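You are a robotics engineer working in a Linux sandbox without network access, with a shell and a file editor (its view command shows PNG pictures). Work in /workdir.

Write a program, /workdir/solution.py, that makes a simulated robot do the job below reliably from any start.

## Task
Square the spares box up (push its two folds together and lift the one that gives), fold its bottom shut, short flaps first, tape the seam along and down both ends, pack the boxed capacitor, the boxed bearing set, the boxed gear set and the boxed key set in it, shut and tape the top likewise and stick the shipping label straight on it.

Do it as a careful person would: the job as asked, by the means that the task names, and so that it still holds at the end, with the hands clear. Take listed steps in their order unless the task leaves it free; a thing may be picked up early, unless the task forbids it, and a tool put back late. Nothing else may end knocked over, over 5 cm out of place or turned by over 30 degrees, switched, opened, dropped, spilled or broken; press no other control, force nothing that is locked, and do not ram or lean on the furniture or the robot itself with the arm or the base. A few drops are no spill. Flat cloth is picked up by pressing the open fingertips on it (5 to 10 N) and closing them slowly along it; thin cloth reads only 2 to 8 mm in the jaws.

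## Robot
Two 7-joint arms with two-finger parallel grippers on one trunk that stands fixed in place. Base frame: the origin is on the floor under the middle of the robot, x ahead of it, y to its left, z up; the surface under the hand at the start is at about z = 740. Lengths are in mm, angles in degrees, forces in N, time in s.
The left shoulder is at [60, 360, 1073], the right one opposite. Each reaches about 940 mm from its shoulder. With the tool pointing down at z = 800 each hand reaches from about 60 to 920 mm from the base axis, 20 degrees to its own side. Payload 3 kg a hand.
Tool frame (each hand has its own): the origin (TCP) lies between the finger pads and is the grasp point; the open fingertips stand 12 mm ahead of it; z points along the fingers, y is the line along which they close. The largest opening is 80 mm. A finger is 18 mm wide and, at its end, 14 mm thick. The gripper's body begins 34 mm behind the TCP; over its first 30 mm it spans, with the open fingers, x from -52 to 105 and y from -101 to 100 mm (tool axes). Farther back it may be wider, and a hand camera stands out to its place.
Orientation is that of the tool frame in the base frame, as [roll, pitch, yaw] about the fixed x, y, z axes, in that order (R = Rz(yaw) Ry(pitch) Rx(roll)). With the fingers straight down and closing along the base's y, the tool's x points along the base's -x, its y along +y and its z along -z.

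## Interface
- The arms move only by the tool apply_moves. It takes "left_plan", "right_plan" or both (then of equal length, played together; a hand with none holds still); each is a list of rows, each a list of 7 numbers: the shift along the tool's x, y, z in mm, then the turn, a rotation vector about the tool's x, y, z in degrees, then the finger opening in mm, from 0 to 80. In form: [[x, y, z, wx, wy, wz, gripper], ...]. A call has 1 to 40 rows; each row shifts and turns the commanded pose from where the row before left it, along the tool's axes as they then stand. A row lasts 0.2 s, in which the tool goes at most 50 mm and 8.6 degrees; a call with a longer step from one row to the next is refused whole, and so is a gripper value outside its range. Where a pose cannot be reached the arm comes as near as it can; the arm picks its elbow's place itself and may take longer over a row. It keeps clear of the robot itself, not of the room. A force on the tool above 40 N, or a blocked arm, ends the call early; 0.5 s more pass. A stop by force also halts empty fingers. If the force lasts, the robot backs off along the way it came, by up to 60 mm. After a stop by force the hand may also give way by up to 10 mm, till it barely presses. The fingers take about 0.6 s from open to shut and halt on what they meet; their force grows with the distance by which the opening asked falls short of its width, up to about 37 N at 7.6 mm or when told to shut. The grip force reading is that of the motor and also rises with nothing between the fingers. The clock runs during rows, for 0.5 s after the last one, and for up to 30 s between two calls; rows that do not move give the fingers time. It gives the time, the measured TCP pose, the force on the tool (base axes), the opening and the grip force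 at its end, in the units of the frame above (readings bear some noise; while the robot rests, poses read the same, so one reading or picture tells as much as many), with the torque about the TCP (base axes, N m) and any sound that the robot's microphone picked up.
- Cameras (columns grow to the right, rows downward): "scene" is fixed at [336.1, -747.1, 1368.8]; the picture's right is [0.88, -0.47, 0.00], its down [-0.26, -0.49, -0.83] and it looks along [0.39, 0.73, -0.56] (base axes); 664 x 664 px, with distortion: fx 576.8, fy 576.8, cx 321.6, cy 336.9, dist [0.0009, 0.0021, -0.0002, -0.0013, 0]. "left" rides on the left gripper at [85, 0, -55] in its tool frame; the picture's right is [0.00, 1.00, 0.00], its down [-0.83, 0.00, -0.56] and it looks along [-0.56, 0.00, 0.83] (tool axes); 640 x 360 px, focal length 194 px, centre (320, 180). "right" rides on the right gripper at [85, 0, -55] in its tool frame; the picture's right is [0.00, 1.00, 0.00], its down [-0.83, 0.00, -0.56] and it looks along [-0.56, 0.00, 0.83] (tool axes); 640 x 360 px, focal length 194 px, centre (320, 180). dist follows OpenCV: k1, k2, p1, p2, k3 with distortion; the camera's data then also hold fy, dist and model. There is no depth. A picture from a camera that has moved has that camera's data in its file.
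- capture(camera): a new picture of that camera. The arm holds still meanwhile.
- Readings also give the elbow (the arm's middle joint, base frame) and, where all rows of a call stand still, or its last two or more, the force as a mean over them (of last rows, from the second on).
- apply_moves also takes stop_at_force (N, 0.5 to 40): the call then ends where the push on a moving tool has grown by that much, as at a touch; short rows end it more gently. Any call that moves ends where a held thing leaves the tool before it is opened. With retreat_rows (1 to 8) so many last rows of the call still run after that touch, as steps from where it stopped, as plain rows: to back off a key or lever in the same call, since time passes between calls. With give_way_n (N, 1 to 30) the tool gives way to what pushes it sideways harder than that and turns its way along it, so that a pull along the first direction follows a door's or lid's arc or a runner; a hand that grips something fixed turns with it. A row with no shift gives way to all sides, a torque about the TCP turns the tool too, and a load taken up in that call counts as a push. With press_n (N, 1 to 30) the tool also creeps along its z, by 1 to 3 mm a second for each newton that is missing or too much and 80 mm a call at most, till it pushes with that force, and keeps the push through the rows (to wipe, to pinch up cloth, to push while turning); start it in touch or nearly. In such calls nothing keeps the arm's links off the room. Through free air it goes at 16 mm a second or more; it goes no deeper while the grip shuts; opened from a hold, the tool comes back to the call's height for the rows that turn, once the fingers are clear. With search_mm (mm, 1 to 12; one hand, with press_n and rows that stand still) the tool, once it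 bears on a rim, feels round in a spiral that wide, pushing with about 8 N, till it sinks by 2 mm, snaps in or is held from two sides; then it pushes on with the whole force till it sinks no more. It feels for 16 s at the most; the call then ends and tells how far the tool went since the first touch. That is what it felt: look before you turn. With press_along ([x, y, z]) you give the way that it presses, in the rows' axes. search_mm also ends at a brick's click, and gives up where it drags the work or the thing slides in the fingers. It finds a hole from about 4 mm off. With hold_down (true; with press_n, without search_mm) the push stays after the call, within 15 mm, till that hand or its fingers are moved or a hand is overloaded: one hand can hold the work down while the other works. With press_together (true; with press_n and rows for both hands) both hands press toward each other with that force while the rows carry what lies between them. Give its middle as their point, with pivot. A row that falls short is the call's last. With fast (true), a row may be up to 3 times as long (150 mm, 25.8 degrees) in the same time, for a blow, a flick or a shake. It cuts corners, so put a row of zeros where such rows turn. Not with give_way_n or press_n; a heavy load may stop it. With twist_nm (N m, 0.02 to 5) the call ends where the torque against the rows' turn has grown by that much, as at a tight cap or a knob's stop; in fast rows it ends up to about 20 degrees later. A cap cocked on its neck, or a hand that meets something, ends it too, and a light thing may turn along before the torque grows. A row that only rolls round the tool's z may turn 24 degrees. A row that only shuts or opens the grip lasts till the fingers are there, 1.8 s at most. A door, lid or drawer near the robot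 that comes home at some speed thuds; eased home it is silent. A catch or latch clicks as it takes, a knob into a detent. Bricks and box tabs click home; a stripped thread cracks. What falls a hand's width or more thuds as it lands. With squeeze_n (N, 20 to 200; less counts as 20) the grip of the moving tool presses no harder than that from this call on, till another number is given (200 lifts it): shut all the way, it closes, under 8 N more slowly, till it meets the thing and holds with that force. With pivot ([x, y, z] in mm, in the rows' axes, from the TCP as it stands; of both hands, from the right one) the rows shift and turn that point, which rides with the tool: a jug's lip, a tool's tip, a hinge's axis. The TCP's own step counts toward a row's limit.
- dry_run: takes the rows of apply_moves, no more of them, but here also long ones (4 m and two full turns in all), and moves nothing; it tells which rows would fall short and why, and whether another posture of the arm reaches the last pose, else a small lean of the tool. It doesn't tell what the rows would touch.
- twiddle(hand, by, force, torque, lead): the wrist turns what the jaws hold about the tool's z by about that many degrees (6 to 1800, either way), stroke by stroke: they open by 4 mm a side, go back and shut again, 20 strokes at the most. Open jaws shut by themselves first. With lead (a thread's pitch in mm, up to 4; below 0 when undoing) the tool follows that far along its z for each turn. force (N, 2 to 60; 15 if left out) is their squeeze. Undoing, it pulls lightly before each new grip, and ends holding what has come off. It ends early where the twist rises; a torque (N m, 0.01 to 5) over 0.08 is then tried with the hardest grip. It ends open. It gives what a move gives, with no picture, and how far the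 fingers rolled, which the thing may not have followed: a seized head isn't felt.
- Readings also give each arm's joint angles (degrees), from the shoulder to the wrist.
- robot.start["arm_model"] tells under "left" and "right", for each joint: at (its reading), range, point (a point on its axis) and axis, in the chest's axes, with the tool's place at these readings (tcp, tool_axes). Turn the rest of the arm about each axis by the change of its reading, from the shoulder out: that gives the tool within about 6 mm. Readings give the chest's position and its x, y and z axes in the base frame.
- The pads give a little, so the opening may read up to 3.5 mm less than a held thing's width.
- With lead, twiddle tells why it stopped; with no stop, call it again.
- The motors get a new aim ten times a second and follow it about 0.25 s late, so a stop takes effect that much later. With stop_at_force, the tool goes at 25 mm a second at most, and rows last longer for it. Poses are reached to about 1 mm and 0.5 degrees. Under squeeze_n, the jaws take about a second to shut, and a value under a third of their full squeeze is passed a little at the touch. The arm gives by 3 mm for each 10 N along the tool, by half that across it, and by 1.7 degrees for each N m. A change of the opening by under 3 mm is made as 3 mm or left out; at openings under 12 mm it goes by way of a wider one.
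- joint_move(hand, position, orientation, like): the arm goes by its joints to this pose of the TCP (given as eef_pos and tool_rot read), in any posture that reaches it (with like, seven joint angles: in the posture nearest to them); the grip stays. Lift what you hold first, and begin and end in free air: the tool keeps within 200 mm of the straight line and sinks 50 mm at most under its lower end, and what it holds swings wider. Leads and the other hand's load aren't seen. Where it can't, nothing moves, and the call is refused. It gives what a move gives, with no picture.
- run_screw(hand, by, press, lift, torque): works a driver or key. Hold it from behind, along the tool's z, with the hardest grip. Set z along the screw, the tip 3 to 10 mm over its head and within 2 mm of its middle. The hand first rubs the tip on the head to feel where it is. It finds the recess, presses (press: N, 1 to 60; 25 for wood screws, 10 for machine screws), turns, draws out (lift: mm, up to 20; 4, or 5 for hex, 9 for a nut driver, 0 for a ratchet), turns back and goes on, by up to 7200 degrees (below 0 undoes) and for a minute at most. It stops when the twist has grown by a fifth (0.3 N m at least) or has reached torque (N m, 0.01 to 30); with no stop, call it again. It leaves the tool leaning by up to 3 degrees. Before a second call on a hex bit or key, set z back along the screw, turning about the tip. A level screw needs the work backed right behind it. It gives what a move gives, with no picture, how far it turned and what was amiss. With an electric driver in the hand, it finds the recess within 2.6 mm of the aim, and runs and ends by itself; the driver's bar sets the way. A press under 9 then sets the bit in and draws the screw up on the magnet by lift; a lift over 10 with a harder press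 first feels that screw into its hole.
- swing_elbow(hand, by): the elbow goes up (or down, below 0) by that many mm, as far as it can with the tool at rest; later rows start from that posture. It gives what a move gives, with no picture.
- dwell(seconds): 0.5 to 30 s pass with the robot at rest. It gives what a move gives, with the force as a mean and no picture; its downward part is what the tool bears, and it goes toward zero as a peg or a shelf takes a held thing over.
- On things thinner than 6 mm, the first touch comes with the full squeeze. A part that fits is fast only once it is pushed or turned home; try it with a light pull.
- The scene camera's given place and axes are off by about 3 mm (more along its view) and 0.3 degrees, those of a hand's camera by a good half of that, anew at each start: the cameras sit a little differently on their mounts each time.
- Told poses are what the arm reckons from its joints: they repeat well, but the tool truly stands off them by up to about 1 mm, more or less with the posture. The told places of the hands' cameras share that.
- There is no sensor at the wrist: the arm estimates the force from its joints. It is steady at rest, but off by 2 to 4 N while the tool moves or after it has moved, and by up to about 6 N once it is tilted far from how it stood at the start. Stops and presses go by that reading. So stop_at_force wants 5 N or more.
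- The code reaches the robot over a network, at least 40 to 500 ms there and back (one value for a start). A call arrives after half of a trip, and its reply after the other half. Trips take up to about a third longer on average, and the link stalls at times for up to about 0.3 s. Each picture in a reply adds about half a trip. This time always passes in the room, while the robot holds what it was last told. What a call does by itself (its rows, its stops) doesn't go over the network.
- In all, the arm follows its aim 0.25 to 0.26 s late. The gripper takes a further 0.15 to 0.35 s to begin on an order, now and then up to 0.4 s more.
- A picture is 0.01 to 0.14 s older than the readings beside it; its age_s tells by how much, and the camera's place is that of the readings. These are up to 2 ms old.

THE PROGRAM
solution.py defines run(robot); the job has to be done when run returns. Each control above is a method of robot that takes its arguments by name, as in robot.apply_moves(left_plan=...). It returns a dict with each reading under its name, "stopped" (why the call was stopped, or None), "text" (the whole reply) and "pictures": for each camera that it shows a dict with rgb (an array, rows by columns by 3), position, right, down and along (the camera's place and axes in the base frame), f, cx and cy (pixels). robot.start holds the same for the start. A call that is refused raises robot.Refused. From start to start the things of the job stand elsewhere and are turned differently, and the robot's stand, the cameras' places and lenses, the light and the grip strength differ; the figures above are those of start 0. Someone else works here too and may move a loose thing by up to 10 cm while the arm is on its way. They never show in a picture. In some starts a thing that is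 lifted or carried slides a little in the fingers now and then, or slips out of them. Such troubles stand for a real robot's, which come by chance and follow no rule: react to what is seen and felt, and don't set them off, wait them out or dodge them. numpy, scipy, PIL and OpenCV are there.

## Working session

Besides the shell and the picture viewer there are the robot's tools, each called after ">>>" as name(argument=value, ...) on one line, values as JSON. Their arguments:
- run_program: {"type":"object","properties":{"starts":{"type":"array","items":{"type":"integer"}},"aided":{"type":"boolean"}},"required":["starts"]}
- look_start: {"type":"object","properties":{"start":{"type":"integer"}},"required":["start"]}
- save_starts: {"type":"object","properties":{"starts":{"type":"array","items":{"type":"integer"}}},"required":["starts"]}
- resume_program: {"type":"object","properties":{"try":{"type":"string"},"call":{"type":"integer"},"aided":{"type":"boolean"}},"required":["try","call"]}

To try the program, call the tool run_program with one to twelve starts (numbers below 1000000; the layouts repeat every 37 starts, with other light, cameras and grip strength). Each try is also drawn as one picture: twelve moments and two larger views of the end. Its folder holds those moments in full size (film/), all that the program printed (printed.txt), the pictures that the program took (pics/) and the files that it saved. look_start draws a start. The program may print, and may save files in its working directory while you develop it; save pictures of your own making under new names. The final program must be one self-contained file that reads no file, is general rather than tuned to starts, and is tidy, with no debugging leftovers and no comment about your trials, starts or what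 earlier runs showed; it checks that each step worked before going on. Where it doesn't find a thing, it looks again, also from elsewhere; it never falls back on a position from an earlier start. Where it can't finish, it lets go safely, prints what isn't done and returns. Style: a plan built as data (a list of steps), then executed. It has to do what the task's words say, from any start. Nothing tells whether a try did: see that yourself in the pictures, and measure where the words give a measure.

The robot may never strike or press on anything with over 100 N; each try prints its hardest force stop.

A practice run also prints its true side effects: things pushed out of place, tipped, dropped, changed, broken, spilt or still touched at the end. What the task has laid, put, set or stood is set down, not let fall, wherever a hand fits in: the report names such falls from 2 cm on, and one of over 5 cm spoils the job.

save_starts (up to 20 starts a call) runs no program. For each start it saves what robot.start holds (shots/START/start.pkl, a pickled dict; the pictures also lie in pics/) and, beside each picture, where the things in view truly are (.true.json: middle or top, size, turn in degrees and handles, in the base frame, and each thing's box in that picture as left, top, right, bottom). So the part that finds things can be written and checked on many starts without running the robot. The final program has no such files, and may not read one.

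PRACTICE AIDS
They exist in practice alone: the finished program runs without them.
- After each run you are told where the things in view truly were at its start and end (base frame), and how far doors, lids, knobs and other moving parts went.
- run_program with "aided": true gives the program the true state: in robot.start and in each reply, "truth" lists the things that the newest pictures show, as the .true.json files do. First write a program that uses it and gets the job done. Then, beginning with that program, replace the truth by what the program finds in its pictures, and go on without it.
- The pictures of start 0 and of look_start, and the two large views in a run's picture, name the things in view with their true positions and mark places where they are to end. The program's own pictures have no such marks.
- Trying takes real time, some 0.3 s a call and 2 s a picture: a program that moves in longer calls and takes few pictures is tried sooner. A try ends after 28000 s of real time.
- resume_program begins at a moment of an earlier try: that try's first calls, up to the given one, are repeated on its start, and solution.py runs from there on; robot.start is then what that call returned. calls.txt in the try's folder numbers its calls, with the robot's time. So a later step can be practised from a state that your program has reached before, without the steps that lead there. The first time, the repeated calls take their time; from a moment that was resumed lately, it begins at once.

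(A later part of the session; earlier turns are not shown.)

```bash
cd /workdir && ls src dev runs | head -120 && wc -l src/*.py && cat src/10_head.py src/20_shapes.py
```

```text
dev:
__pycache__
build.sh
data.py
ed.py
geo.py
harness.py
kin.py
lib.py
log.sh
show.py
vis.py

runs:
003_start13
004_start13
005_start4
006_start4
007_start4
008_start4
009_start4
010_start4
011_start4
012_start4
013_start4
014_start4
015_start4
016_start4
017_start4
018_start4
019_start4
020_start4
021_start4
022_start4
023_start4
024_start4
025_start4
026_start4
027_start4
028_start4
029_start4
030_start4
031_start4
032_start4
033_start4
034_start4
035_start4
036_start4
037_start4
038_start4
039_start4
040_start4
041_start4
042_start8
043_start8
044_start8
045_start8
046_start8
047_start8
048_start8

src:
10_head.py
20_shapes.py
30_vision.py
40_arms.py
50_scene.py
60_box.py
70_flaps.py
90_plan.py
  166 src/10_head.py
   78 src/20_shapes.py
  193 src/30_vision.py
  167 src/40_arms.py
  138 src/50_scene.py
  203 src/60_box.py
  200 src/70_flaps.py
   60 src/90_plan.py
 1205 total
"""Set up a folding box, pack four boxed parts in it, tape it shut and label it.

The job is the list PLAN at the end of this file. Every step looks before it acts, checks its
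result and is tried again if the check fails. Lengths are in mm, angles in degrees.
"""
import re
from dataclasses import astuple, dataclass, replace
from functools import partial
from itertools import product

import cv2
import numpy as np
from scipy.ndimage import map_coordinates
from scipy.optimize import least_squares
from scipy.spatial.transform import Rotation

X, Y, Z = np.eye(3)
HANDS = ("left", "right")
SIDE = {"left": 1, "right": -1}
TABLE = 740.0
TIP = 12.0                      # the fingertips stand this far ahead of the TCP
CLEAR = 320.0                   # at this height above the table a hand passes over everything
SHOULDER = {hand: np.array([60.0, 360.0 * SIDE[hand]]) for hand in HANDS}
PARK = {hand: np.array([440.0, 330.0 * SIDE[hand], 1100.0]) for hand in HANDS}

# The box: half sizes to the inner faces, and heights above the middle of its walls.
HALF_LONG, HALF_WIDE, CARD = 110.0, 75.0, 3.5
LONG_HINGE, SHORT_HINGE, FLAP = 50.5, 47.0, 77.0
LID = 52.5                      # outer face of shut flaps
REACH_OF_FLAPS = LONG_HINGE + FLAP
HALF_FLAT = HALF_LONG + HALF_WIDE

# The tape gun, lying on its side: along it from its middle, and to its left.
GUN_GRIP, GUN_ROLLER, GUN_HUB = (-36.0, -18.0), (142.0, -52.0), (36.0, 9.0)
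GUN_HANDLE_WIDTH, GUN_GRIP_HEIGHT, ROLLER = 22.0, 28.0, 12.5

LABEL_LONG, LABEL_WIDE, LABEL_HEIGHT = 114.0, 76.0, 75.0
BOARD_SIZE = (200.0, 220.0, 12.0)

# Colours as log(red / green) and log(blue / green), with the grey of the hand at zero.
COLOUR = {
    "grey": (0.0, 0.0), "table": (-0.13, -0.02), "card": (0.17, -0.27), "tape": (0.42, -0.78),
    "red": (1.0, -0.1), "blue": (-0.42, 0.41), "green": (-0.56, -0.47), "orange": (0.65, -0.82),
}


@dataclass(frozen=True)
class Part:
    """A boxed part, and the quarter of the box's floor that it goes to."""
    name: str
    colour: str
    size: tuple
    along: int
    across: int


PARTS = (
    Part("capacitor", "blue", (62, 42, 30), 1, 1),
    Part("bearing set", "green", (52, 40, 28), 1, -1),
    Part("gear set", "orange", (66, 48, 34), -1, 1),
    Part("key set", "red", (58, 36, 26), -1, -1),
)


class Trouble(Exception):
    """A step did not go as it should."""


# ---------------------------------------------------------------------------- geometry

def sin(degrees):
    return np.sin(np.radians(degrees))


def cos(degrees):
    return np.cos(np.radians(degrees))


def unit(vector):
    return vector / np.linalg.norm(vector, axis=-1, keepdims=True)


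def wrap(degrees, period=360.0):
    return (degrees + period / 2) % period - period / 2


def ramp(value, low, high):
    return np.clip((value - low) / (high - low), 0.0, 1.0)


def turn(axis, degrees):
    return Rotation.from_rotvec(unit(axis) * degrees, degrees=True).as_matrix()


def steps(start, end, size):
    """Even values from start to end, at most size apart."""
    return np.linspace(start, end, int(abs(end - start) / size) + 2)


def tool(fingers, camera):
    """Tool axes with the fingers along one direction and the camera toward the other."""
    z = unit(fingers)
    x = unit(camera - z * (camera @ z))
    return np.column_stack([x, np.cross(z, x), z])


def leaning(toward, degrees):
    """Direction of the fingers of an upright hand whose wrist leans toward one side."""
    return -Z * cos(degrees) - toward * sin(degrees)


def tips_at(point, fingers, camera, opening=None):
    """The waypoint that puts the fingertips at a point."""
    axes = tool(fingers, camera)
    return point - TIP * axes[:, 2], axes, opening


def shifted(waypoint, by=0.0, opening=None):
    return waypoint[0] + by, waypoint[1], opening


def raised(waypoint, height=CLEAR):
    """A waypoint, lifted to a height above the table if it is lower."""
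    return shifted(waypoint, Z * max(0.0, TABLE + height - waypoint[0][2]), waypoint[2])


@dataclass(frozen=True)
class Frame:
    """A place on the table with a heading; u points along it and v to its left."""
    x: float
    y: float
    yaw: float

    @property
    def u(self):
        return np.array([cos(self.yaw), sin(self.yaw), 0.0])

    @property
    def v(self):
        return np.cross(Z, self.u)

    def at(self, along=0.0, across=0.0, up=0.0):
        return np.array([self.x, self.y, TABLE + up]) + self.u * along + self.v * across

    def place(self, points):
        return self.at() + np.asarray(points, float) @ np.array([self.u, self.v, Z])

    def local(self, points):
        return (points - self.at()) @ np.array([self.u, self.v, Z]).T

    def moved(self, along=0.0, across=0.0, by=0.0):
        x, y, _ = self.at(along, across)
        return Frame(x, y, self.yaw + by)

    def facing(self, yaw, period=180.0):
        """The same place, with the equivalent heading that is nearest to yaw."""
        return replace(self, yaw=yaw + wrap(self.yaw - yaw, period))

    def toward(self, other, share):
        a, b = np.array([self.x, self.y, self.yaw]), np.array([other.x, other.y, other.yaw])
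        return Frame(*(a + (b - a) * share))

    def distance(self, other):
        return np.hypot(self.x - other.x, self.y - other.y)


# ---------------------------------------------------------------------------- shapes
# A shape is a list of convex polygons in a Frame's axes, with heights above the table.

def rectangle(length, width, height, along=0.0, across=0.0):
    corners = np.array([(-1, -1), (1, -1), (1, 1), (-1, 1)]) * (length / 2, width / 2)
    return np.column_stack([corners + (along, across), np.full(4, height)])


def border(length, width):
    """Points all round an oblong on the table."""
    corners = rectangle(length, width, 0)
    return np.linspace(corners, np.roll(corners, 1, axis=0), 12).reshape(-1, 3)


def disc(centre, radius, height):
    angles = np.arange(0, 360, 20)
    return np.column_stack([centre[0] + radius * cos(angles), centre[1] + radius * sin(angles),
                            np.full(len(angles), height)])


def cuboid(length, width, low, high, along=0.0, across=0.0):
    foot, top = (rectangle(length, width, z, along, across) for z in (low, high))
    return [foot, top] + [np.array([foot[i - 1], foot[i], top[i], top[i - 1]]) for i in range(4)]


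@dataclass(frozen=True)
class Form:
    """The angle between the box's walls, and how far its upper flaps are folded in.

    right is the long flap at -v, and left that at +v.
    """
    corner: float = 90.0
    short: float = 0.0
    right: float = 0.0
    left: float = 0.0


def tube(form, lower):
    """The box about its own middle, with z along its folds and its lower flaps at an angle."""
    long = X * (2 * HALF_LONG + CARD)
    short = (X * cos(form.corner) + Y * sin(form.corner)) * (2 * HALF_WIDE + CARD)
    folds = [(a * long + b * short) / 2 for a, b in ((-1, -1), (1, -1), (1, 1), (-1, 1))]
    shape = []
    for i, upper in enumerate((form.short, form.right, form.short, form.left)):
        along = unit(folds[i] - folds[i - 1])
        inward, hinge = np.cross(Z, along), LONG_HINGE if i % 2 else SHORT_HINGE
        a, b = (fold - inward * CARD / 2 for fold in (folds[i - 1] - along, folds[i] + along))
        shape.append(np.array([a - Z * hinge, b - Z * hinge, b + Z * hinge, a + Z * hinge]))
        a, b = a + along * CARD, b - along * CARD
        for end, angle in ((Z, upper), (-Z, lower)):
            flap = (end * cos(angle) + inward * sin(angle)) * (FLAP - 1)
            shape.append(np.array([a, b, b + flap, a + flap]) + end * hinge)
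    return shape


@dataclass(frozen=True)
class Stance:
    """How the opened box rests: its roll about u, and the angle of the flaps that are not watched."""
    roll: float
    lower: float

    def mid(self, form):
        """Height of the middle of its walls."""
        if self.roll:
            return (HALF_WIDE + CARD / 2) * sin(form.corner) + CARD / 2
        return LID if self.lower else REACH_OF_FLAPS - 1.5

    def shape(self, form):
        return [polygon @ turn(X, self.roll).T + Z * self.mid(form) for polygon in tube(form, self.lower)]


LYING, BOTTOM_UP, UPRIGHT = Stance(90, 0), Stance(0, 0), Stance(0, 90)
FLAT_BOX = cuboid(370, 2 * REACH_OF_FLAPS, 1, 9)
BOARD = cuboid(*BOARD_SIZE[:2], 0, BOARD_SIZE[2])
LABEL = [rectangle(LABEL_LONG, LABEL_WIDE, LABEL_HEIGHT)]
GUN_RED = cuboid(129, 20, 16, 44, -88, -17.5) + [disc(GUN_HUB, 36.3, 54.5)]
```

```bash
cd /workdir && cat src/30_vision.py src/40_arms.py
```

```text
# ---------------------------------------------------------------------------- seeing

def chroma(rgb):
    rgb = rgb + 4.0
    return np.log(rgb[..., [0, 2]] / rgb[..., 1:2])


def hand_grey(picture):
    """Colour cast of a hand camera, read off the hand's body at the picture's lower edge."""
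    return chroma(np.median(picture["rgb"][350:358, 200:440].reshape(-1, 3), axis=0))


class View:
    """A hand camera's picture, as maps that tell how much each pixel looks like something."""

    def __init__(self, picture, grey, opening):
        self.eye = np.array(picture["position"], float)
        self.axes = np.array([picture[key] for key in ("right", "down", "along")], float)
        self.focal, self.centre = picture["f"], np.array([picture["cx"], picture["cy"]], float)
        rgb = cv2.GaussianBlur(picture["rgb"].astype(np.float32), (0, 0), 0.6)
        self.chroma = (chroma(rgb) - grey).astype(np.float32)
        self.light = np.log(rgb.mean(axis=2) + 4.0)
        rows, columns = np.indices(self.light.shape)
        off = np.abs(columns - self.centre[0]) - 0.95 * opening
        self.hidden = (rows > 340) | ((rows > 228) & (off > -10) & (off < 45 + (rows - 228)))
        self.hidden[[0, -1]] = self.hidden[:, [0, -1]] = True

    def pixels(self, points):
        local = (points - self.eye) @ self.axes.T
        return self.centre + self.focal * local[..., :2] / np.maximum(local[..., 2:], 1.0)

    def points(self, pixels, height):
        """Where the rays through some pixels meet the level plane at a height above the table."""
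        rays = (pixels - self.centre) / self.focal @ self.axes[:2] + self.axes[2]
        return self.eye + rays * (TABLE + height - self.eye[2]) / np.minimum(rays[..., 2:], -1e-3)

    def read(self, image, points):
        """Values of a map at a table of points; NaN where they are out of sight."""
        where = self.pixels(points).astype(np.float32)
        image = np.where(self.hidden, np.nan, image).astype(np.float32)
        return cv2.remap(image, where, None, cv2.INTER_LINEAR, borderValue=np.nan)

    def like(self, colours, others):
        near, far = (np.min([np.linalg.norm(self.chroma - COLOUR[name], axis=2) for name in names], axis=0)
                     for names in (colours, others))
        return ramp(far / (near + far + 1e-6), 0.25, 0.75)

    def only(self, colour):
        return self.like([colour], [name for name in COLOUR if name != colour])

    def card(self):
        warmth = self.chroma[..., 0] - self.chroma[..., 1]
        return ramp(warmth, 0.06, 0.36) - ramp(warmth, 0.75, 1.0)

    def red(self):
        return self.like(["red"], ["table", "card", "tape", "orange"])

    def bright(self):
        return self.light / 0.7


def edge_points(shape, spacing):
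    """Points along all edges of a shape, and the directions of these edges."""
    starts = np.vstack(shape)
    edges = np.vstack([np.roll(polygon, 1, axis=0) for polygon in shape]) - starts
    counts = np.ceil(np.linalg.norm(edges, axis=1) / spacing).astype(int)
    shares = np.concatenate([(np.arange(count) + 0.5) / count for count in counts])
    starts, edges = np.repeat(starts, counts, axis=0), np.repeat(edges, counts, axis=0)
    return starts + edges * shares[:, None], edges


def outline(view, shape, frame, spacing):
    """Which edge points of a shape a view sees on its outline, and the way inward from them."""
    cover = np.zeros(view.light.shape, np.uint8)
    for polygon in shape:
        corners = view.pixels(frame.place(polygon)).clip(-2e3, 2e3)
        cv2.fillConvexPoly(cover, np.round(corners * 16).astype(np.int32), 1, shift=4)
    points, edges = edge_points(shape, spacing)
    rays = points - frame.local(view.eye)
    normals = unit(np.cross(edges, rays) + 1e-9)
    probe = normals * 2.0 * np.linalg.norm(rays, axis=1, keepdims=True) / view.focal
    ahead, behind = view.read(cover, frame.place([points + probe, points - probe]))
    keep = np.abs(ahead - behind) > 0.6
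    return keep, normals[keep] * np.sign(ahead - behind)[keep, None]


def contrast(view, image, pairs, poses):
    """For each pose (x, y, yaw), the summed fall of a map from inner to outer points."""
    sums = []
    for chunk in np.array_split(poses, len(poses) // 4000 + 1):
        x, y, c, s = chunk[:, :1], chunk[:, 1:2], cos(chunk[:, 2:]), sin(chunk[:, 2:])
        inner, outer = (view.read(image, np.stack(np.broadcast_arrays(
            x + c * a - s * b, y + s * a + c * b, TABLE + z), axis=-1)) for a, b, z in pairs.transpose(0, 2, 1))
        sums.append(np.nansum(np.clip(inner - outer, -1, 1), axis=1))
    return np.concatenate(sums)


def fit(evidence, shape, guess, reach=(20, 20), swing=10, coarse=6.0):
    """Find a shape by its outline, within reach of a guess and turned by swing at most.

    evidence is a list of (view, map). Returns the frame and the share of the outline that fits.
    """
    radius = max(np.hypot(*polygon[:, :2].T).max() for polygon in shape)
    pitch = coarse
    while True:
        angle = np.degrees(pitch / radius)
        ranges = [np.arange(-(span // size), span // size + 1) * size
                  for span, size in zip((*reach, swing), (pitch, pitch, angle))]
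        poses = np.stack(np.meshgrid(*ranges), axis=-1).reshape(-1, 3) + (guess.x, guess.y, guess.yaw)
        total, count = np.zeros(len(poses)), 0
        for view, image in evidence:
            pixel = np.linalg.norm(guess.at() - view.eye) / view.focal
            spacing = radius / (6 if pitch == coarse else 16)
            keep, inward = outline(view, shape, guess, spacing)
            if keep.any():
                points, gap = edge_points(shape, spacing)[0][keep], inward * max(pitch, 2 * pixel)
                total += contrast(view, image, np.stack([points + gap, points - gap]), poses)
                count += keep.sum()
        if count < 8:
            return guess, 0.0
        guess, quality = Frame(*poses[total.argmax()]), total.max() / count
        if pitch < 2.5:
            return guess, quality
        reach, swing, pitch = (1.6 * pitch, 1.6 * pitch), 1.6 * angle, pitch / 2


def edge_distance(image):
    """For each pixel of a map, how many pixels it lies inside (or, below zero, outside) its patches."""
    mask = (cv2.resize(image, None, fx=2, fy=2) > 0.5).astype(np.uint8)
    inside, outside = (cv2.distanceTransform(part, cv2.DIST_L2, 5) for part in (mask, 1 - mask))
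    return cv2.resize(inside - outside - (mask - 0.5), None, fx=0.5, fy=0.5, interpolation=cv2.INTER_AREA) / 2


def refine(evidence, shape_of, frame, angles=(), spacing=9.0):
    """Settle a frame, and the angles that its shape depends on, on the edges in some maps.

    Returns both, and the share of the outline that then lies on an edge.
    """
    fields = [(view, edge_distance(image)) for view, image in evidence]
    first = values = np.array([*astuple(frame), *angles])

    def misses(values):
        points = Frame(*values[:3]).place(edge_points(shape_of(*values[3:]), spacing)[0])
        return np.concatenate([map_coordinates(field, view.pixels(points[keep]).T[::-1], order=1, mode="nearest")
                               for (view, field), keep in zip(fields, keeps)] + [(values - first) / 25])

    for _ in range(2):
        keeps = [outline(view, shape_of(*values[3:]), Frame(*values[:3]), spacing)[0] for view, _ in fields]
        values = least_squares(misses, values, loss="cauchy", f_scale=1.5, max_nfev=15, bounds=(first - 45, first + 45),
                               diff_step=0.1 / np.maximum(np.abs(values), 1e-3)).x
    return Frame(*values[:3]), values[3:], np.mean(np.exp(-(misses(values) / 2.5) ** 2))


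def match(evidence, stance, form, guess, reach, swing, coarse):
    """Place, form and quality of the opened box, starting from a guess of both."""
    frame, _ = fit(evidence, stance.shape(form), guess, (reach, reach), swing, coarse)
    frame, angles, quality = refine(evidence, lambda *angles: stance.shape(Form(*angles)), frame, astuple(form))
    return frame, Form(*angles), quality


def table_edge(view):
    """x of the table's front edge."""
    xs, ys = np.arange(250.0, 650.0, 2.0), view.eye[1] + np.arange(-300.0, 300.0, 10.0)
    grid = np.stack(np.broadcast_arrays(xs[:, None], ys, TABLE), axis=-1)
    seen = np.nan_to_num(view.read(view.only("table"), grid)).mean(axis=1)
    return xs[np.argmax(seen > 0.5 * seen.max())]


def slot_side(views, frame):
    """Above zero if the slots between the upper flaps of the flat box lie toward -u."""
    across = np.r_[-118:-60:4, 62:120:4]
    depth = np.zeros(2)
    for view in views:
        for i, side in enumerate((-1, 1)):
            grid = np.array([[frame.at(side * along, b, 9) for b in across] for along in range(23, 48)])
            light = view.read(view.light, grid)
            dips = np.median(light, axis=0) - light.min(axis=0)
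            depth[i] += np.nansum(dips)
    return depth[0] - depth[1]


def blobs(view, image, height, least):
    """Places and areas (mm²) of the patches of a map, largest first, at a height above the table."""
    mask = ((image > 0.6) & ~view.hidden).astype(np.uint8)
    _, _, stats, centres = cv2.connectedComponentsWithStats(mask)
    found = []
    for pixels, point in zip(stats[1:, cv2.CC_STAT_AREA], view.points(centres[1:], height)):
        area = pixels * ((point - view.eye) @ view.axes[2] / view.focal) ** 2
        if area > least and pixels > 8:
            found.append((area, point))
    return [point for _, point in sorted(found, key=lambda blob: -blob[0])]


# ---------------------------------------------------------------------------- moving
# A waypoint is (TCP position, tool axes, finger opening or None to keep it).

def angle_between(axes, other):
    return np.degrees(Rotation.from_matrix(axes.T @ other).magnitude())


class ArmModel:
    """Kinematics of one arm, to choose postures that leave room in every joint."""

    EASY, LEEWAY = np.array([10, 10, 5, 120, 0, 65, -45]), np.array([80, 60, 60, 80, 120, 100, 200])

    def __init__(self, start, hand):
        model, chest = start["arm_model"][hand], np.array(start["chest position"])
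        self.zero, (self.low, self.high) = np.array(model["at"]), np.array(model["range"]).T
        self.points, self.axes = model["point"] + chest, unit(np.array(model["axis"]))
        self.tcp, self.tool = model["tcp"] + chest, np.array(model["tool_axes"]).T

    def forward(self, joints):
        """Tool position and axes, and their Jacobian."""
        turns = Rotation.from_rotvec(self.axes * (joints - self.zero)[:, None], degrees=True).as_matrix()
        rotation, shift, points, axes = np.eye(3), np.zeros(3), [], []
        for point, axis, own in zip(self.points, self.axes, turns):
            points.append(rotation @ point + shift)
            axes.append(rotation @ axis)
            shift, rotation = shift + rotation @ (point - own @ point), rotation @ own
        tcp = rotation @ self.tcp + shift
        return tcp, rotation @ self.tool, np.hstack([np.cross(axes, tcp - points) / 300, axes]).T

    def solve(self, waypoint, joints):
        """Joint angles for a waypoint near the given ones, and by how much they miss it."""
        for count in range(40):
            tcp, axes, jacobian = self.forward(joints)
            miss = np.r_[(waypoint[0] - tcp) / 300, Rotation.from_matrix(waypoint[1] @ axes.T).as_rotvec()]
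            inverse = jacobian.T @ np.linalg.inv(jacobian @ jacobian.T + 1e-4 * np.eye(6))
            relief = -0.3 * ((2 * joints - self.low - self.high) / (self.high - self.low)) ** 7 * (count < 32)
            change = inverse @ miss + relief - inverse @ jacobian @ relief
            size = np.abs(change).max()
            joints = np.clip(joints + np.degrees(change) * min(1, 0.3 / (size + 1e-9)), self.low, self.high)
            if size < 2e-4:
                break
        return joints, 300 * np.linalg.norm(miss)

    def posture(self, waypoint):
        """The easiest joint angles for a waypoint, and how awkward they are."""
        found = []
        for roll in (20, -70, -160, 100):
            joints, miss = self.solve(waypoint, np.r_[self.EASY[:6], roll].astype(float))
            room = np.minimum(joints - self.low, self.high - joints).min()
            found.append((joints, 10 * miss + np.sum(((joints - self.EASY) / self.LEEWAY) ** 2) + max(0, 15 - room)))
        return min(found, key=lambda option: option[1])


class Arms:
    """Both arms: their readings, their cameras and moves through waypoints."""

    def __init__(self, robot):
        self.robot, self.reply = robot, robot.start
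        self.models = {hand: ArmModel(robot.start, hand) for hand in HANDS}
        self.grey = {hand: hand_grey(robot.start["pictures"][hand]) for hand in HANDS}
        self.aim = {hand: (*self.pose(hand), 80.0) for hand in HANDS}

    def pose(self, hand):
        axes = Rotation.from_euler("xyz", self.reply[f"{hand}_tool_rot"], degrees=True).as_matrix()
        return np.array(self.reply[f"{hand}_eef_pos"], float), axes

    def force(self, hand):
        return np.array(self.reply[f"{hand}_ft_force"], float)

    def width(self, hand):
        return self.reply[f"{hand}_width"]

    def joints(self, hand):
        return np.array(self.reply[f"{hand}_joint angles"], float)

    def heard(self, sound):
        return bool(re.search(f"heard.*{sound}", self.reply["text"]))

    def look(self, hand):
        return View(self.robot.capture(camera=hand)["pictures"][hand], self.grey[hand], self.width(hand))

    def wait(self, seconds):
        self.reply = self.robot.dwell(seconds=seconds)

    def rows(self, paths, step, spin):
        """Rows that take the hands through paths of equal length, and the last waypoints."""
        now, rows = {hand: self.aim[hand] for hand in paths}, {hand: [] for hand in paths}
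        for goals in zip(*paths.values()):
            count = max(int(max(np.linalg.norm(goal[0] - now[hand][0]) / step,
                                angle_between(now[hand][1], goal[1]) / spin) - 1e-6) + 1
                        for hand, goal in zip(paths, goals))
            for hand, goal in zip(paths, goals):
                position, axes, opening = now[hand]
                opening = opening if goal[2] is None else float(goal[2])
                twist = Rotation.from_matrix(axes.T @ goal[1]).as_rotvec(degrees=True) / count
                for _ in range(count):
                    rows[hand].append([*(axes.T @ (goal[0] - position) / count).tolist(), *twist.tolist(), opening])
                    axes = axes @ Rotation.from_rotvec(twist, degrees=True).as_matrix()
                now[hand] = (goal[0], goal[1], opening)
        return rows, now

    def move(self, paths, step=45, spin=8, rest=0, **options):
        """Follow paths with at most step mm and spin degrees a row, then rest for some rows.

        With stop_at_force it tells whether something was touched; any other stop is trouble.
        """
        rows, ends = self.rows(paths, step, spin)
        for hand in rows:
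            rows[hand] += [[0.0] * 6 + [ends[hand][2]]] * rest
        for first in range(0, len(rows[hand]), 40):
            plans = {f"{hand}_plan": rows[hand][first:first + 40] for hand in rows}
            try:
                self.reply = self.robot.apply_moves(**plans, **options)
                stop = self.reply["stopped"] or ("out of reach" if "out of reach" in self.reply["text"] else None)
            except self.robot.Refused as refusal:
                stop = f"refused: {refusal}"
            if stop:
                self.aim.update({hand: (*self.pose(hand), ends[hand][2]) for hand in paths})
                if "stop_at_force" in options and "force" in stop:
                    return True
                raise Trouble(f"the {' and the '.join(paths)} hand stopped ({stop})")
        self.aim.update(ends)
        return False

    def go(self, hand, *waypoints, **options):
        return self.move({hand: waypoints}, **options)

    def both(self, path, **options):
        """Move each hand through the waypoints that a function gives for it."""
        return self.move({hand: path(hand) for hand in HANDS}, **options)

    def grip(self, hands, opening, **options):
        self.move({hand: [shifted(self.aim[hand], opening=opening)] for hand in hands}, rest=2, **options)

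    def rise(self, hands=HANDS, height=CLEAR):
        low = [hand for hand in hands if self.aim[hand][0][2] < TABLE + height - 1]
        if low:
            self.move({hand: [raised(self.aim[hand], height)] for hand in low})

    def swing(self, hand, waypoint, like):
        position, axes, _ = waypoint
        self.reply = self.robot.joint_move(
            hand=hand, position=position.tolist(), like=self.models[hand].solve(waypoint, like)[0].tolist(),
            orientation=Rotation.from_matrix(axes).as_euler("xyz", degrees=True).tolist())
        arrived = not self.reply["stopped"]
        self.aim[hand] = (*((position, axes) if arrived else self.pose(hand)), self.aim[hand][2])
        if not arrived:
            raise Trouble(f"the {hand} arm stopped ({self.reply['stopped']})")

    def travel(self, goals):
        """Take hands up, over everything on the table and down to their goals."""
        for hand, goal in goals.items():
            joints, _ = self.models[hand].posture(goal)
            if np.abs(joints - self.joints(hand)).max() > 110 or angle_between(self.aim[hand][1], goal[1]) > 120:
                self.rise(goals)
                try:
                    self.swing(hand, shifted(raised(goal), SIDE[hand] * 70 * Y - 40 * X), joints)
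                except self.robot.Refused:
                    self.move({name: [(PARK[name], *self.aim[name][1:])] for name in goals})
                    self.swing(hand, (PARK[hand], *goal[1:]), joints)
        self.move({hand: [raised(self.aim[hand]), raised(goal), goal] for hand, goal in goals.items()})
        self.aim.update({hand: (self.pose(hand)[0], *self.aim[hand][1:]) for hand in goals})

    def travel_both(self, goal):
        self.travel({hand: goal(hand) for hand in HANDS})
```

```bash
cd /workdir && cat src/50_scene.py src/60_box.py
```

```text
# ---------------------------------------------------------------------------- the workbench

@dataclass(frozen=True)
class Thing:
    """Something on the table: how it looks, and where and with which hands to search for it."""
    name: str
    shape: list
    looks: object
    hands: tuple
    region: Frame
    reach: tuple
    swing: float
    footprint: tuple
    least: float


FLAT = Thing("flat box", FLAT_BOX, View.card, HANDS, Frame(630, -80, 0), (200, 300), 90, (370, 255), 0.5)
TRAY = Thing("picking board", BOARD, View.card, ("left",), Frame(670, 290, 0), (220, 220), 90, BOARD_SIZE[:2], 0.4)
GUN = Thing("tape gun", GUN_RED, View.red, ("right",), Frame(630, -450, 0), (200, 200), 60, (307, 130), 0.45)
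FEEDER = Thing("label", LABEL, View.bright, HANDS, Frame(840, -290, 0), (170, 210), 50, (150, 125), 0.6)


class Bench:
    """What is known about the table and the things on it."""

    def __init__(self, robot):
        self.arms = Arms(robot)
        self.edge = None
        self.places = {}
        self.box, self.stance, self.form = None, LYING, Form(0)

    @property
    def mid(self):
        return self.stance.mid(self.form)

    def views_from(self, x, y, height):
        """Pictures from both hands, with their cameras toward the robot."""
        self.arms.travel_both(lambda hand: (np.array([x, y + SIDE[hand] * 240, TABLE + height]), tool(-Z, -X), 80))
        return {hand: self.arms.look(hand) for hand in HANDS}

    def views_of(self, frame, height):
        """Pictures of a place from its left and from its right."""
        self.arms.travel_both(lambda hand: (
            frame.at(up=height) + SIDE[hand] * 125 * Y - 25 * X, tool(-Z, SIDE[hand] * Y), 80))
        return [self.arms.look(hand) for hand in HANDS]

    def search(self, things):
        """Find things from high up, from one place after the other until all are seen."""
        for x, y in ((470, -50), (600, -130), (600, 100), (400, 0)):
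            views = self.views_from(x, y, 410)
            self.edge = self.edge or np.mean([table_edge(view) for view in views.values()])
            for thing in list(things):
                evidence = [(views[hand], thing.looks(views[hand])) for hand in thing.hands]
                frame, quality = fit(evidence, thing.shape, thing.region, thing.reach, thing.swing, 12)
                if quality > thing.least:
                    self.places[thing.name] = frame
                    things = [other for other in things if other is not thing]
            if not things:
                return
        raise Trouble("not found: " + ", ".join(thing.name for thing in things))

    def see(self, thing, hand, stance):
        """Look closely at a thing; stance gives the waypoint to look from for a place of the thing."""
        for _ in range(4):
            guess = self.places[thing.name]
            self.arms.travel({hand: stance(guess)})
            view = self.arms.look(hand)
            evidence = [(view, thing.looks(view))]
            frame, quality = fit(evidence, thing.shape, guess, (120, 120), 45, 8)
            if quality < thing.least:
                self.search([thing])
                continue
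            self.places[thing.name] = frame = refine(evidence, lambda: thing.shape, frame, spacing=5)[0]
            if frame.distance(guess) < 20 and abs(frame.yaw - guess.yaw) < 12:
                return frame
        raise Trouble(f"the {thing.name} is not to be seen")

    def see_flat_box(self):
        """Look at the flat box; u comes to point from the fold that lies on the table to the other."""
        for _ in range(3):
            guess = self.places[FLAT.name]
            views = self.views_of(guess, CLEAR)
            evidence = [(view, view.card()) for view in views]
            box, quality = fit(evidence, FLAT_BOX, guess, (130, 130), 90, 14)
            if quality < FLAT.least:
                self.search([FLAT])
                continue
            box = refine(evidence, lambda: FLAT_BOX, box)[0]
            self.places[FLAT.name] = self.box = box.moved(by=180 * (slot_side(views, box) < 0))
            if box.distance(guess) < 50:
                return self.box
        raise Trouble("the flat box is not to be seen")

    def see_box(self, **angles):
        """Look at the opened box. The keywords give the angles to try for what has changed in its form."""
        forms = [replace(self.form, **dict(zip(angles, values))) for values in product(*angles.values())]
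        for _ in range(3):
            guess = self.box
            evidence = [(view, view.card()) for view in self.views_of(guess, 370)]
            for reach, swing, coarse in ((24, 9, 6), (130, 90, 14)):
                box, form, quality = max((match(evidence, self.stance, form, guess, reach, swing, coarse) for form in forms),
                                         key=lambda found: found[2])
                if quality > 0.55:
                    break
            else:
                break
            self.box, self.form = box, form
            if box.distance(guess) < 50:
                return form
        raise Trouble("the box is not where, or not as, it should be")

    def roomiest(self, size, yaws, near):
        """The place for an oblong, turned through some yaws, that is clear of things and in reach."""
        obstacles = np.vstack([
            self.places[thing.name].place(border(*thing.footprint)) for thing in (TRAY, GUN, FEEDER)])[:, :2]
        spots = np.stack(np.meshgrid(near + np.arange(-40, 90, 10), np.arange(-300, 150, 10)), axis=-1).reshape(-1, 2)
        room = np.full(len(spots), 45.0)
        for yaw in yaws:
            local = (obstacles - spots[:, None]) @ turn(Z, yaw)[:2, :2]
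            room = np.minimum(room, (np.abs(local) - np.array(size) / 2).max(axis=2).min(axis=1))
        far = np.max([np.linalg.norm(spots - shoulder, axis=1) for shoulder in SHOULDER.values()], axis=0)
        cost = 0.1 * np.abs(spots[:, 0] - near) + 0.05 * far + 0.5 * np.maximum(far - 760, 0) - room
        return Frame(*spots[cost.argmin()], yaws[-1])

    def spot(self, yaw):
        """Where the standing box has room for the work on it, at a yaw."""
        x = max(self.edge + 18 + (HALF_LONG * abs(cos(yaw)) + HALF_WIDE * abs(sin(yaw))), 520 + 30 * abs(cos(yaw)))
        return Frame(x, self.roomiest((290, 370), [0], max(self.edge + 125, 550)).y, yaw)


def survey(bench):
    bench.search([FLAT, TRAY, GUN, FEEDER])


def is_surveyed(bench):
    return all(thing.name in bench.places for thing in (FLAT, TRAY, GUN, FEEDER))


# ---------------------------------------------------------------------------- squaring the box up

def drag_flat_box(arms, box, goal):
    """Press the flat box with both hands, slide it to a place and turn it there."""
    line = Frame(box.x, box.y, -90 - (goal.yaw - box.yaw) / 2)
    there = Frame(goal.x, goal.y, line.yaw)

    def press(frame, hand, height):
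        return tips_at(frame.at(-SIDE[hand] * 105, 0, height), -Z, -SIDE[hand] * frame.u, 40)

    arms.travel_both(lambda hand: press(line, hand, 90))
    arms.both(lambda hand: [press(line, hand, 20)], step=25)
    arms.both(lambda hand: [press(line, hand, 6)], step=4, rest=1)
    path = [there.moved(by=angle) for angle in steps(0, goal.yaw - box.yaw, 6)]
    arms.both(lambda hand: [press(frame, hand, 6) for frame in path], step=14)
    arms.both(lambda hand: [press(path[-1], hand, 30)], step=15)


def place_flat_box(bench):
    """Bring the flat box to lie across the table, bottom flaps toward the robot, with room at its folds."""
    for _ in range(7):
        box = bench.see_flat_box().facing(-90, 360)
        yaw = box.yaw + np.clip(-90 - box.yaw, -80, 80)
        goal = bench.roomiest((410, 255), steps(box.yaw, yaw, 10), max(bench.edge + 140, 560))
        if abs(box.yaw + 90) < 6 and box.distance(goal) < 22:
            return
        drag_flat_box(bench.arms, box, goal)
        bench.places[FLAT.name] = goal
    raise Trouble("the flat box does not follow the hands")


def fold_pushers(box, corner, roll, push):
    """Waypoints of two shut hands that hold the box by its outer folds at a corner angle.

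    At roll 0 the box rests on its short wall, at 1 the folds are level, at 2 it rests on its long wall.
    """
    long, short = 2 * HALF_LONG, 2 * HALF_WIDE
    level = np.degrees(np.arctan2(long * sin(corner), short + long * cos(corner)))
    tilt = np.interp(roll, [0, 1, 2], [0, level, corner])
    foot = box.at(HALF_LONG - HALF_WIDE, 0, CARD + 1 + 2 * min(roll, 2 - roll))
    folds = {"left": foot + long * (Z * sin(corner - tilt) - box.u * cos(corner - tilt)),
             "right": foot + short * (Z * sin(tilt) + box.u * cos(tilt))}
    inward = unit(folds["right"] - folds["left"]) * (push - 1.4 * CARD * min(1.41, 1 / cos(corner / 2)) * sin(corner / 2))
    leans = {"left": np.clip((corner - 60) * 0.5, 0, 36), "right": np.clip((corner - 90) * 0.3, 0, 10)}
    waypoints = {}
    for hand in HANDS:
        outward = -SIDE[hand] * box.u
        camera, _, fingers = tool(leaning(outward, leans[hand]), outward).T
        waypoints[hand] = tips_at(folds[hand] + SIDE[hand] * inward + 3 * fingers + 9 * camera, fingers, camera, 0)
    return waypoints


def open_box(bench):
    """Push the folds together, lift the one that gives and bend the creases past square."""
    arms = bench.arms
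    place_flat_box(bench)
    box = bench.box

    def follow(states, **options):
        arms.both(lambda hand: [fold_pushers(box, *state)[hand] for state in states], **options)

    apart = fold_pushers(box, 0, 0, -11)
    arms.travel_both(lambda hand: shifted(apart[hand], 90 * Z, 0))
    arms.both(lambda hand: [shifted(apart[hand], 18 * Z)], step=25)
    if arms.both(lambda hand: [apart[hand]], step=4, stop_at_force=12):
        raise Trouble("a hand met something beside the flat box")
    follow([(0, 0, 7)], step=3, rest=2)
    follow([(corner, 0, 8) for corner in range(2, 17, 2)], step=6, rest=2)
    follow([(corner, ramp(corner, 16, 46), 8 - 5 * ramp(corner, 16, 50)) for corner in range(18, 131, 4)], step=12)
    arms.wait(6)
    follow([(corner, 2 - ramp(corner, 40, 90), 3) for corner in range(126, 39, -4)], step=15)
    arms.both(lambda hand: [shifted(arms.aim[hand], -SIDE[hand] * 40 * box.u)], step=10)
    bench.box = box.moved(-25)


def is_open(bench):
    bench.stance, bench.form = LYING, Form()
    return bench.see_box(corner=(30, 55)).corner > 30


def pinch(box, hand, mid, opening=None, lift=0.0, corner=90.0, along=85.0, lean=0.0, spread=0.0):
    """The waypoint at which a hand holds a long flap of the standing box near its upper corner."""
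    side, slant = SIDE[hand], HALF_WIDE + CARD / 2
    hinge = box.at(side * (slant * cos(corner) - along), side * slant * sin(corner), mid + LONG_HINGE)
    bend = turn(box.u, -side * spread)
    axes = bend @ tool(leaning(-side * box.u, lean), -side * box.u)
    return hinge + bend @ Z * (FLAP - 6 + lift), axes, opening


def check_pinch(arms, hands):
    for hand in hands:
        if not 1.2 < arms.width(hand) < 6:
            raise Trouble(f"the {hand} hand does not hold its flap")


def stand_box(bench):
    """Take the lying box by its upper long flap and stand it on its top flaps."""
    arms, box, corner = bench.arms, bench.box, bench.form.corner
    goal, lying, standing = bench.spot(-90), LYING.mid(bench.form), BOTTOM_UP.mid(bench.form)

    def hold(share, lift=0.0, opening=None):
        frame = box.toward(goal, share)
        position, axes, _ = pinch(frame, "left", 0, lift=lift, corner=corner, along=92)
        tip = turn(frame.u, 90 * (1 - share))
        height = np.interp(share, [0, 0.2, 0.8, 1], [lying, 165, 165, standing + 8])
        return frame.at(up=height) + tip @ (position - frame.at()), turn(frame.u, -14 * (1 - share)) @ tip @ axes, opening

    arms.travel({"left": shifted(hold(0, 45), 70 * Z, 45), "right": (PARK["right"], tool(-Z, -Y), 80)})
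    arms.go("left", hold(0, 45), step=25)
    if arms.go("left", hold(0), step=5, stop_at_force=10):
        raise Trouble("the hand met the flap instead of taking it")
    arms.grip(["left"], 0)
    check_pinch(arms, ["left"])
    arms.go("left", *[hold(share) for share in steps(0.1, 1, 0.1)], step=20, spin=5, rest=2)
    check_pinch(arms, ["left"])
    arms.go("left", shifted(hold(1), -8 * Z), step=3, rest=1)
    arms.grip(["left"], 40)
    bench.box = goal


def is_standing(bench):
    bench.stance, bench.form = BOTTOM_UP, Form()
    return bench.see_box(corner=(55, 75)).corner > 40


def take_flaps(bench, **stance):
    """Pinch both long flaps of the standing box."""
    arms = bench.arms
    arms.travel_both(lambda hand: pinch(bench.box, hand, bench.mid, 50, 45, **stance))
    if arms.both(lambda hand: [pinch(bench.box, hand, bench.mid, **stance)], step=5, stop_at_force=10):
        raise Trouble("a hand met a flap instead of taking it")
    arms.grip(HANDS, 0)
    check_pinch(arms, HANDS)


def release_flaps(arms):
    arms.grip(HANDS, 36)
    arms.both(lambda hand: [shifted(arms.aim[hand], -45 * arms.aim[hand][1][:, 2])], step=25)


def square_box(bench):
    """Bend the standing box past square by its long flaps, so that it stays square."""
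    arms, stance = bench.arms, {"along": 92, "lean": 15}
    start, goal, corner = bench.box, bench.spot(-90), bench.form.corner
    farthest = 132 if corner < 90 else 75

    def hold(box, corner, hand):
        return pinch(box, hand, bench.mid, corner=corner, **stance)

    take_flaps(bench, corner=corner, **stance)
    arms.both(lambda hand: [hold(start.toward(goal, share), corner + (farthest - corner) * share, hand)
                            for share in steps(0, 1, 0.08)], step=10, rest=10)
    arms.both(lambda hand: [hold(goal, angle, hand) for angle in steps(farthest, 90, 6)], step=10, rest=2)
    release_flaps(arms)
    bench.box = goal


def is_square(bench):
    return abs(bench.see_box(corner=(70, 90)).corner - 90) < 3


def turn_box(bench, yaw):
    """Slide the standing box, held by its long flaps, to its working place at a yaw."""
    start, goal = bench.box.facing(-45), bench.spot(yaw)
    bench.box = start
    take_flaps(bench, corner=bench.form.corner)
    bench.arms.both(lambda hand: [pinch(start.toward(goal, share), hand, bench.mid) for share in steps(0, 1, 0.06)],
                    step=15, rest=1)
    release_flaps(bench.arms)
    bench.box = goal


def is_turned(bench, yaw):
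    bench.see_box()
    return abs(wrap(bench.box.yaw - yaw, 180)) < 8 and bench.box.distance(bench.spot(yaw)) < 25


def turn_over(bench):
    """Clamp the box between both hands, by its long walls, and roll it end over end."""
    arms, box = bench.arms, bench.box.facing(0)
    grip_height, height = 97.0, bench.mid + LID + 1

    def clamp(hand, angle, gap, lift):
        inward, camera, lean = -SIDE[hand] * box.v, turn(box.v, angle) @ -Z, 11 * cos(angle)
        up = (HALF_LONG + CARD) * sin(angle) + max(grip_height * cos(angle), (grip_height - height) * cos(angle))
        tips = box.at(up=up + lift) - inward * (HALF_WIDE + CARD + 7 * abs(sin(lean)) + gap)
        return tips_at(tips, inward * cos(lean) + camera * sin(lean), camera, 80)

    arms.travel_both(lambda hand: clamp(hand, 0, 45, 120))
    if arms.both(lambda hand: [clamp(hand, 0, 20, 30), clamp(hand, 0, 10, 0)], step=25):
        raise Trouble("a hand met something beside the box")
    arms.both(lambda hand: [clamp(hand, 0, -4, 0)], step=4, rest=2)
    arms.both(lambda hand: [clamp(hand, angle, -4, 12) for angle in range(0, 181, 6)], step=15)
    arms.both(lambda hand: [clamp(hand, 180, -4, -2)], step=3, rest=2)
    arms.both(lambda hand: [clamp(hand, 180, 20, 0), clamp(hand, 180, 60, 200)], step=25)


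def is_upright(bench):
    bench.stance, bench.form = UPRIGHT, Form()
    bench.see_box()
    return True
```

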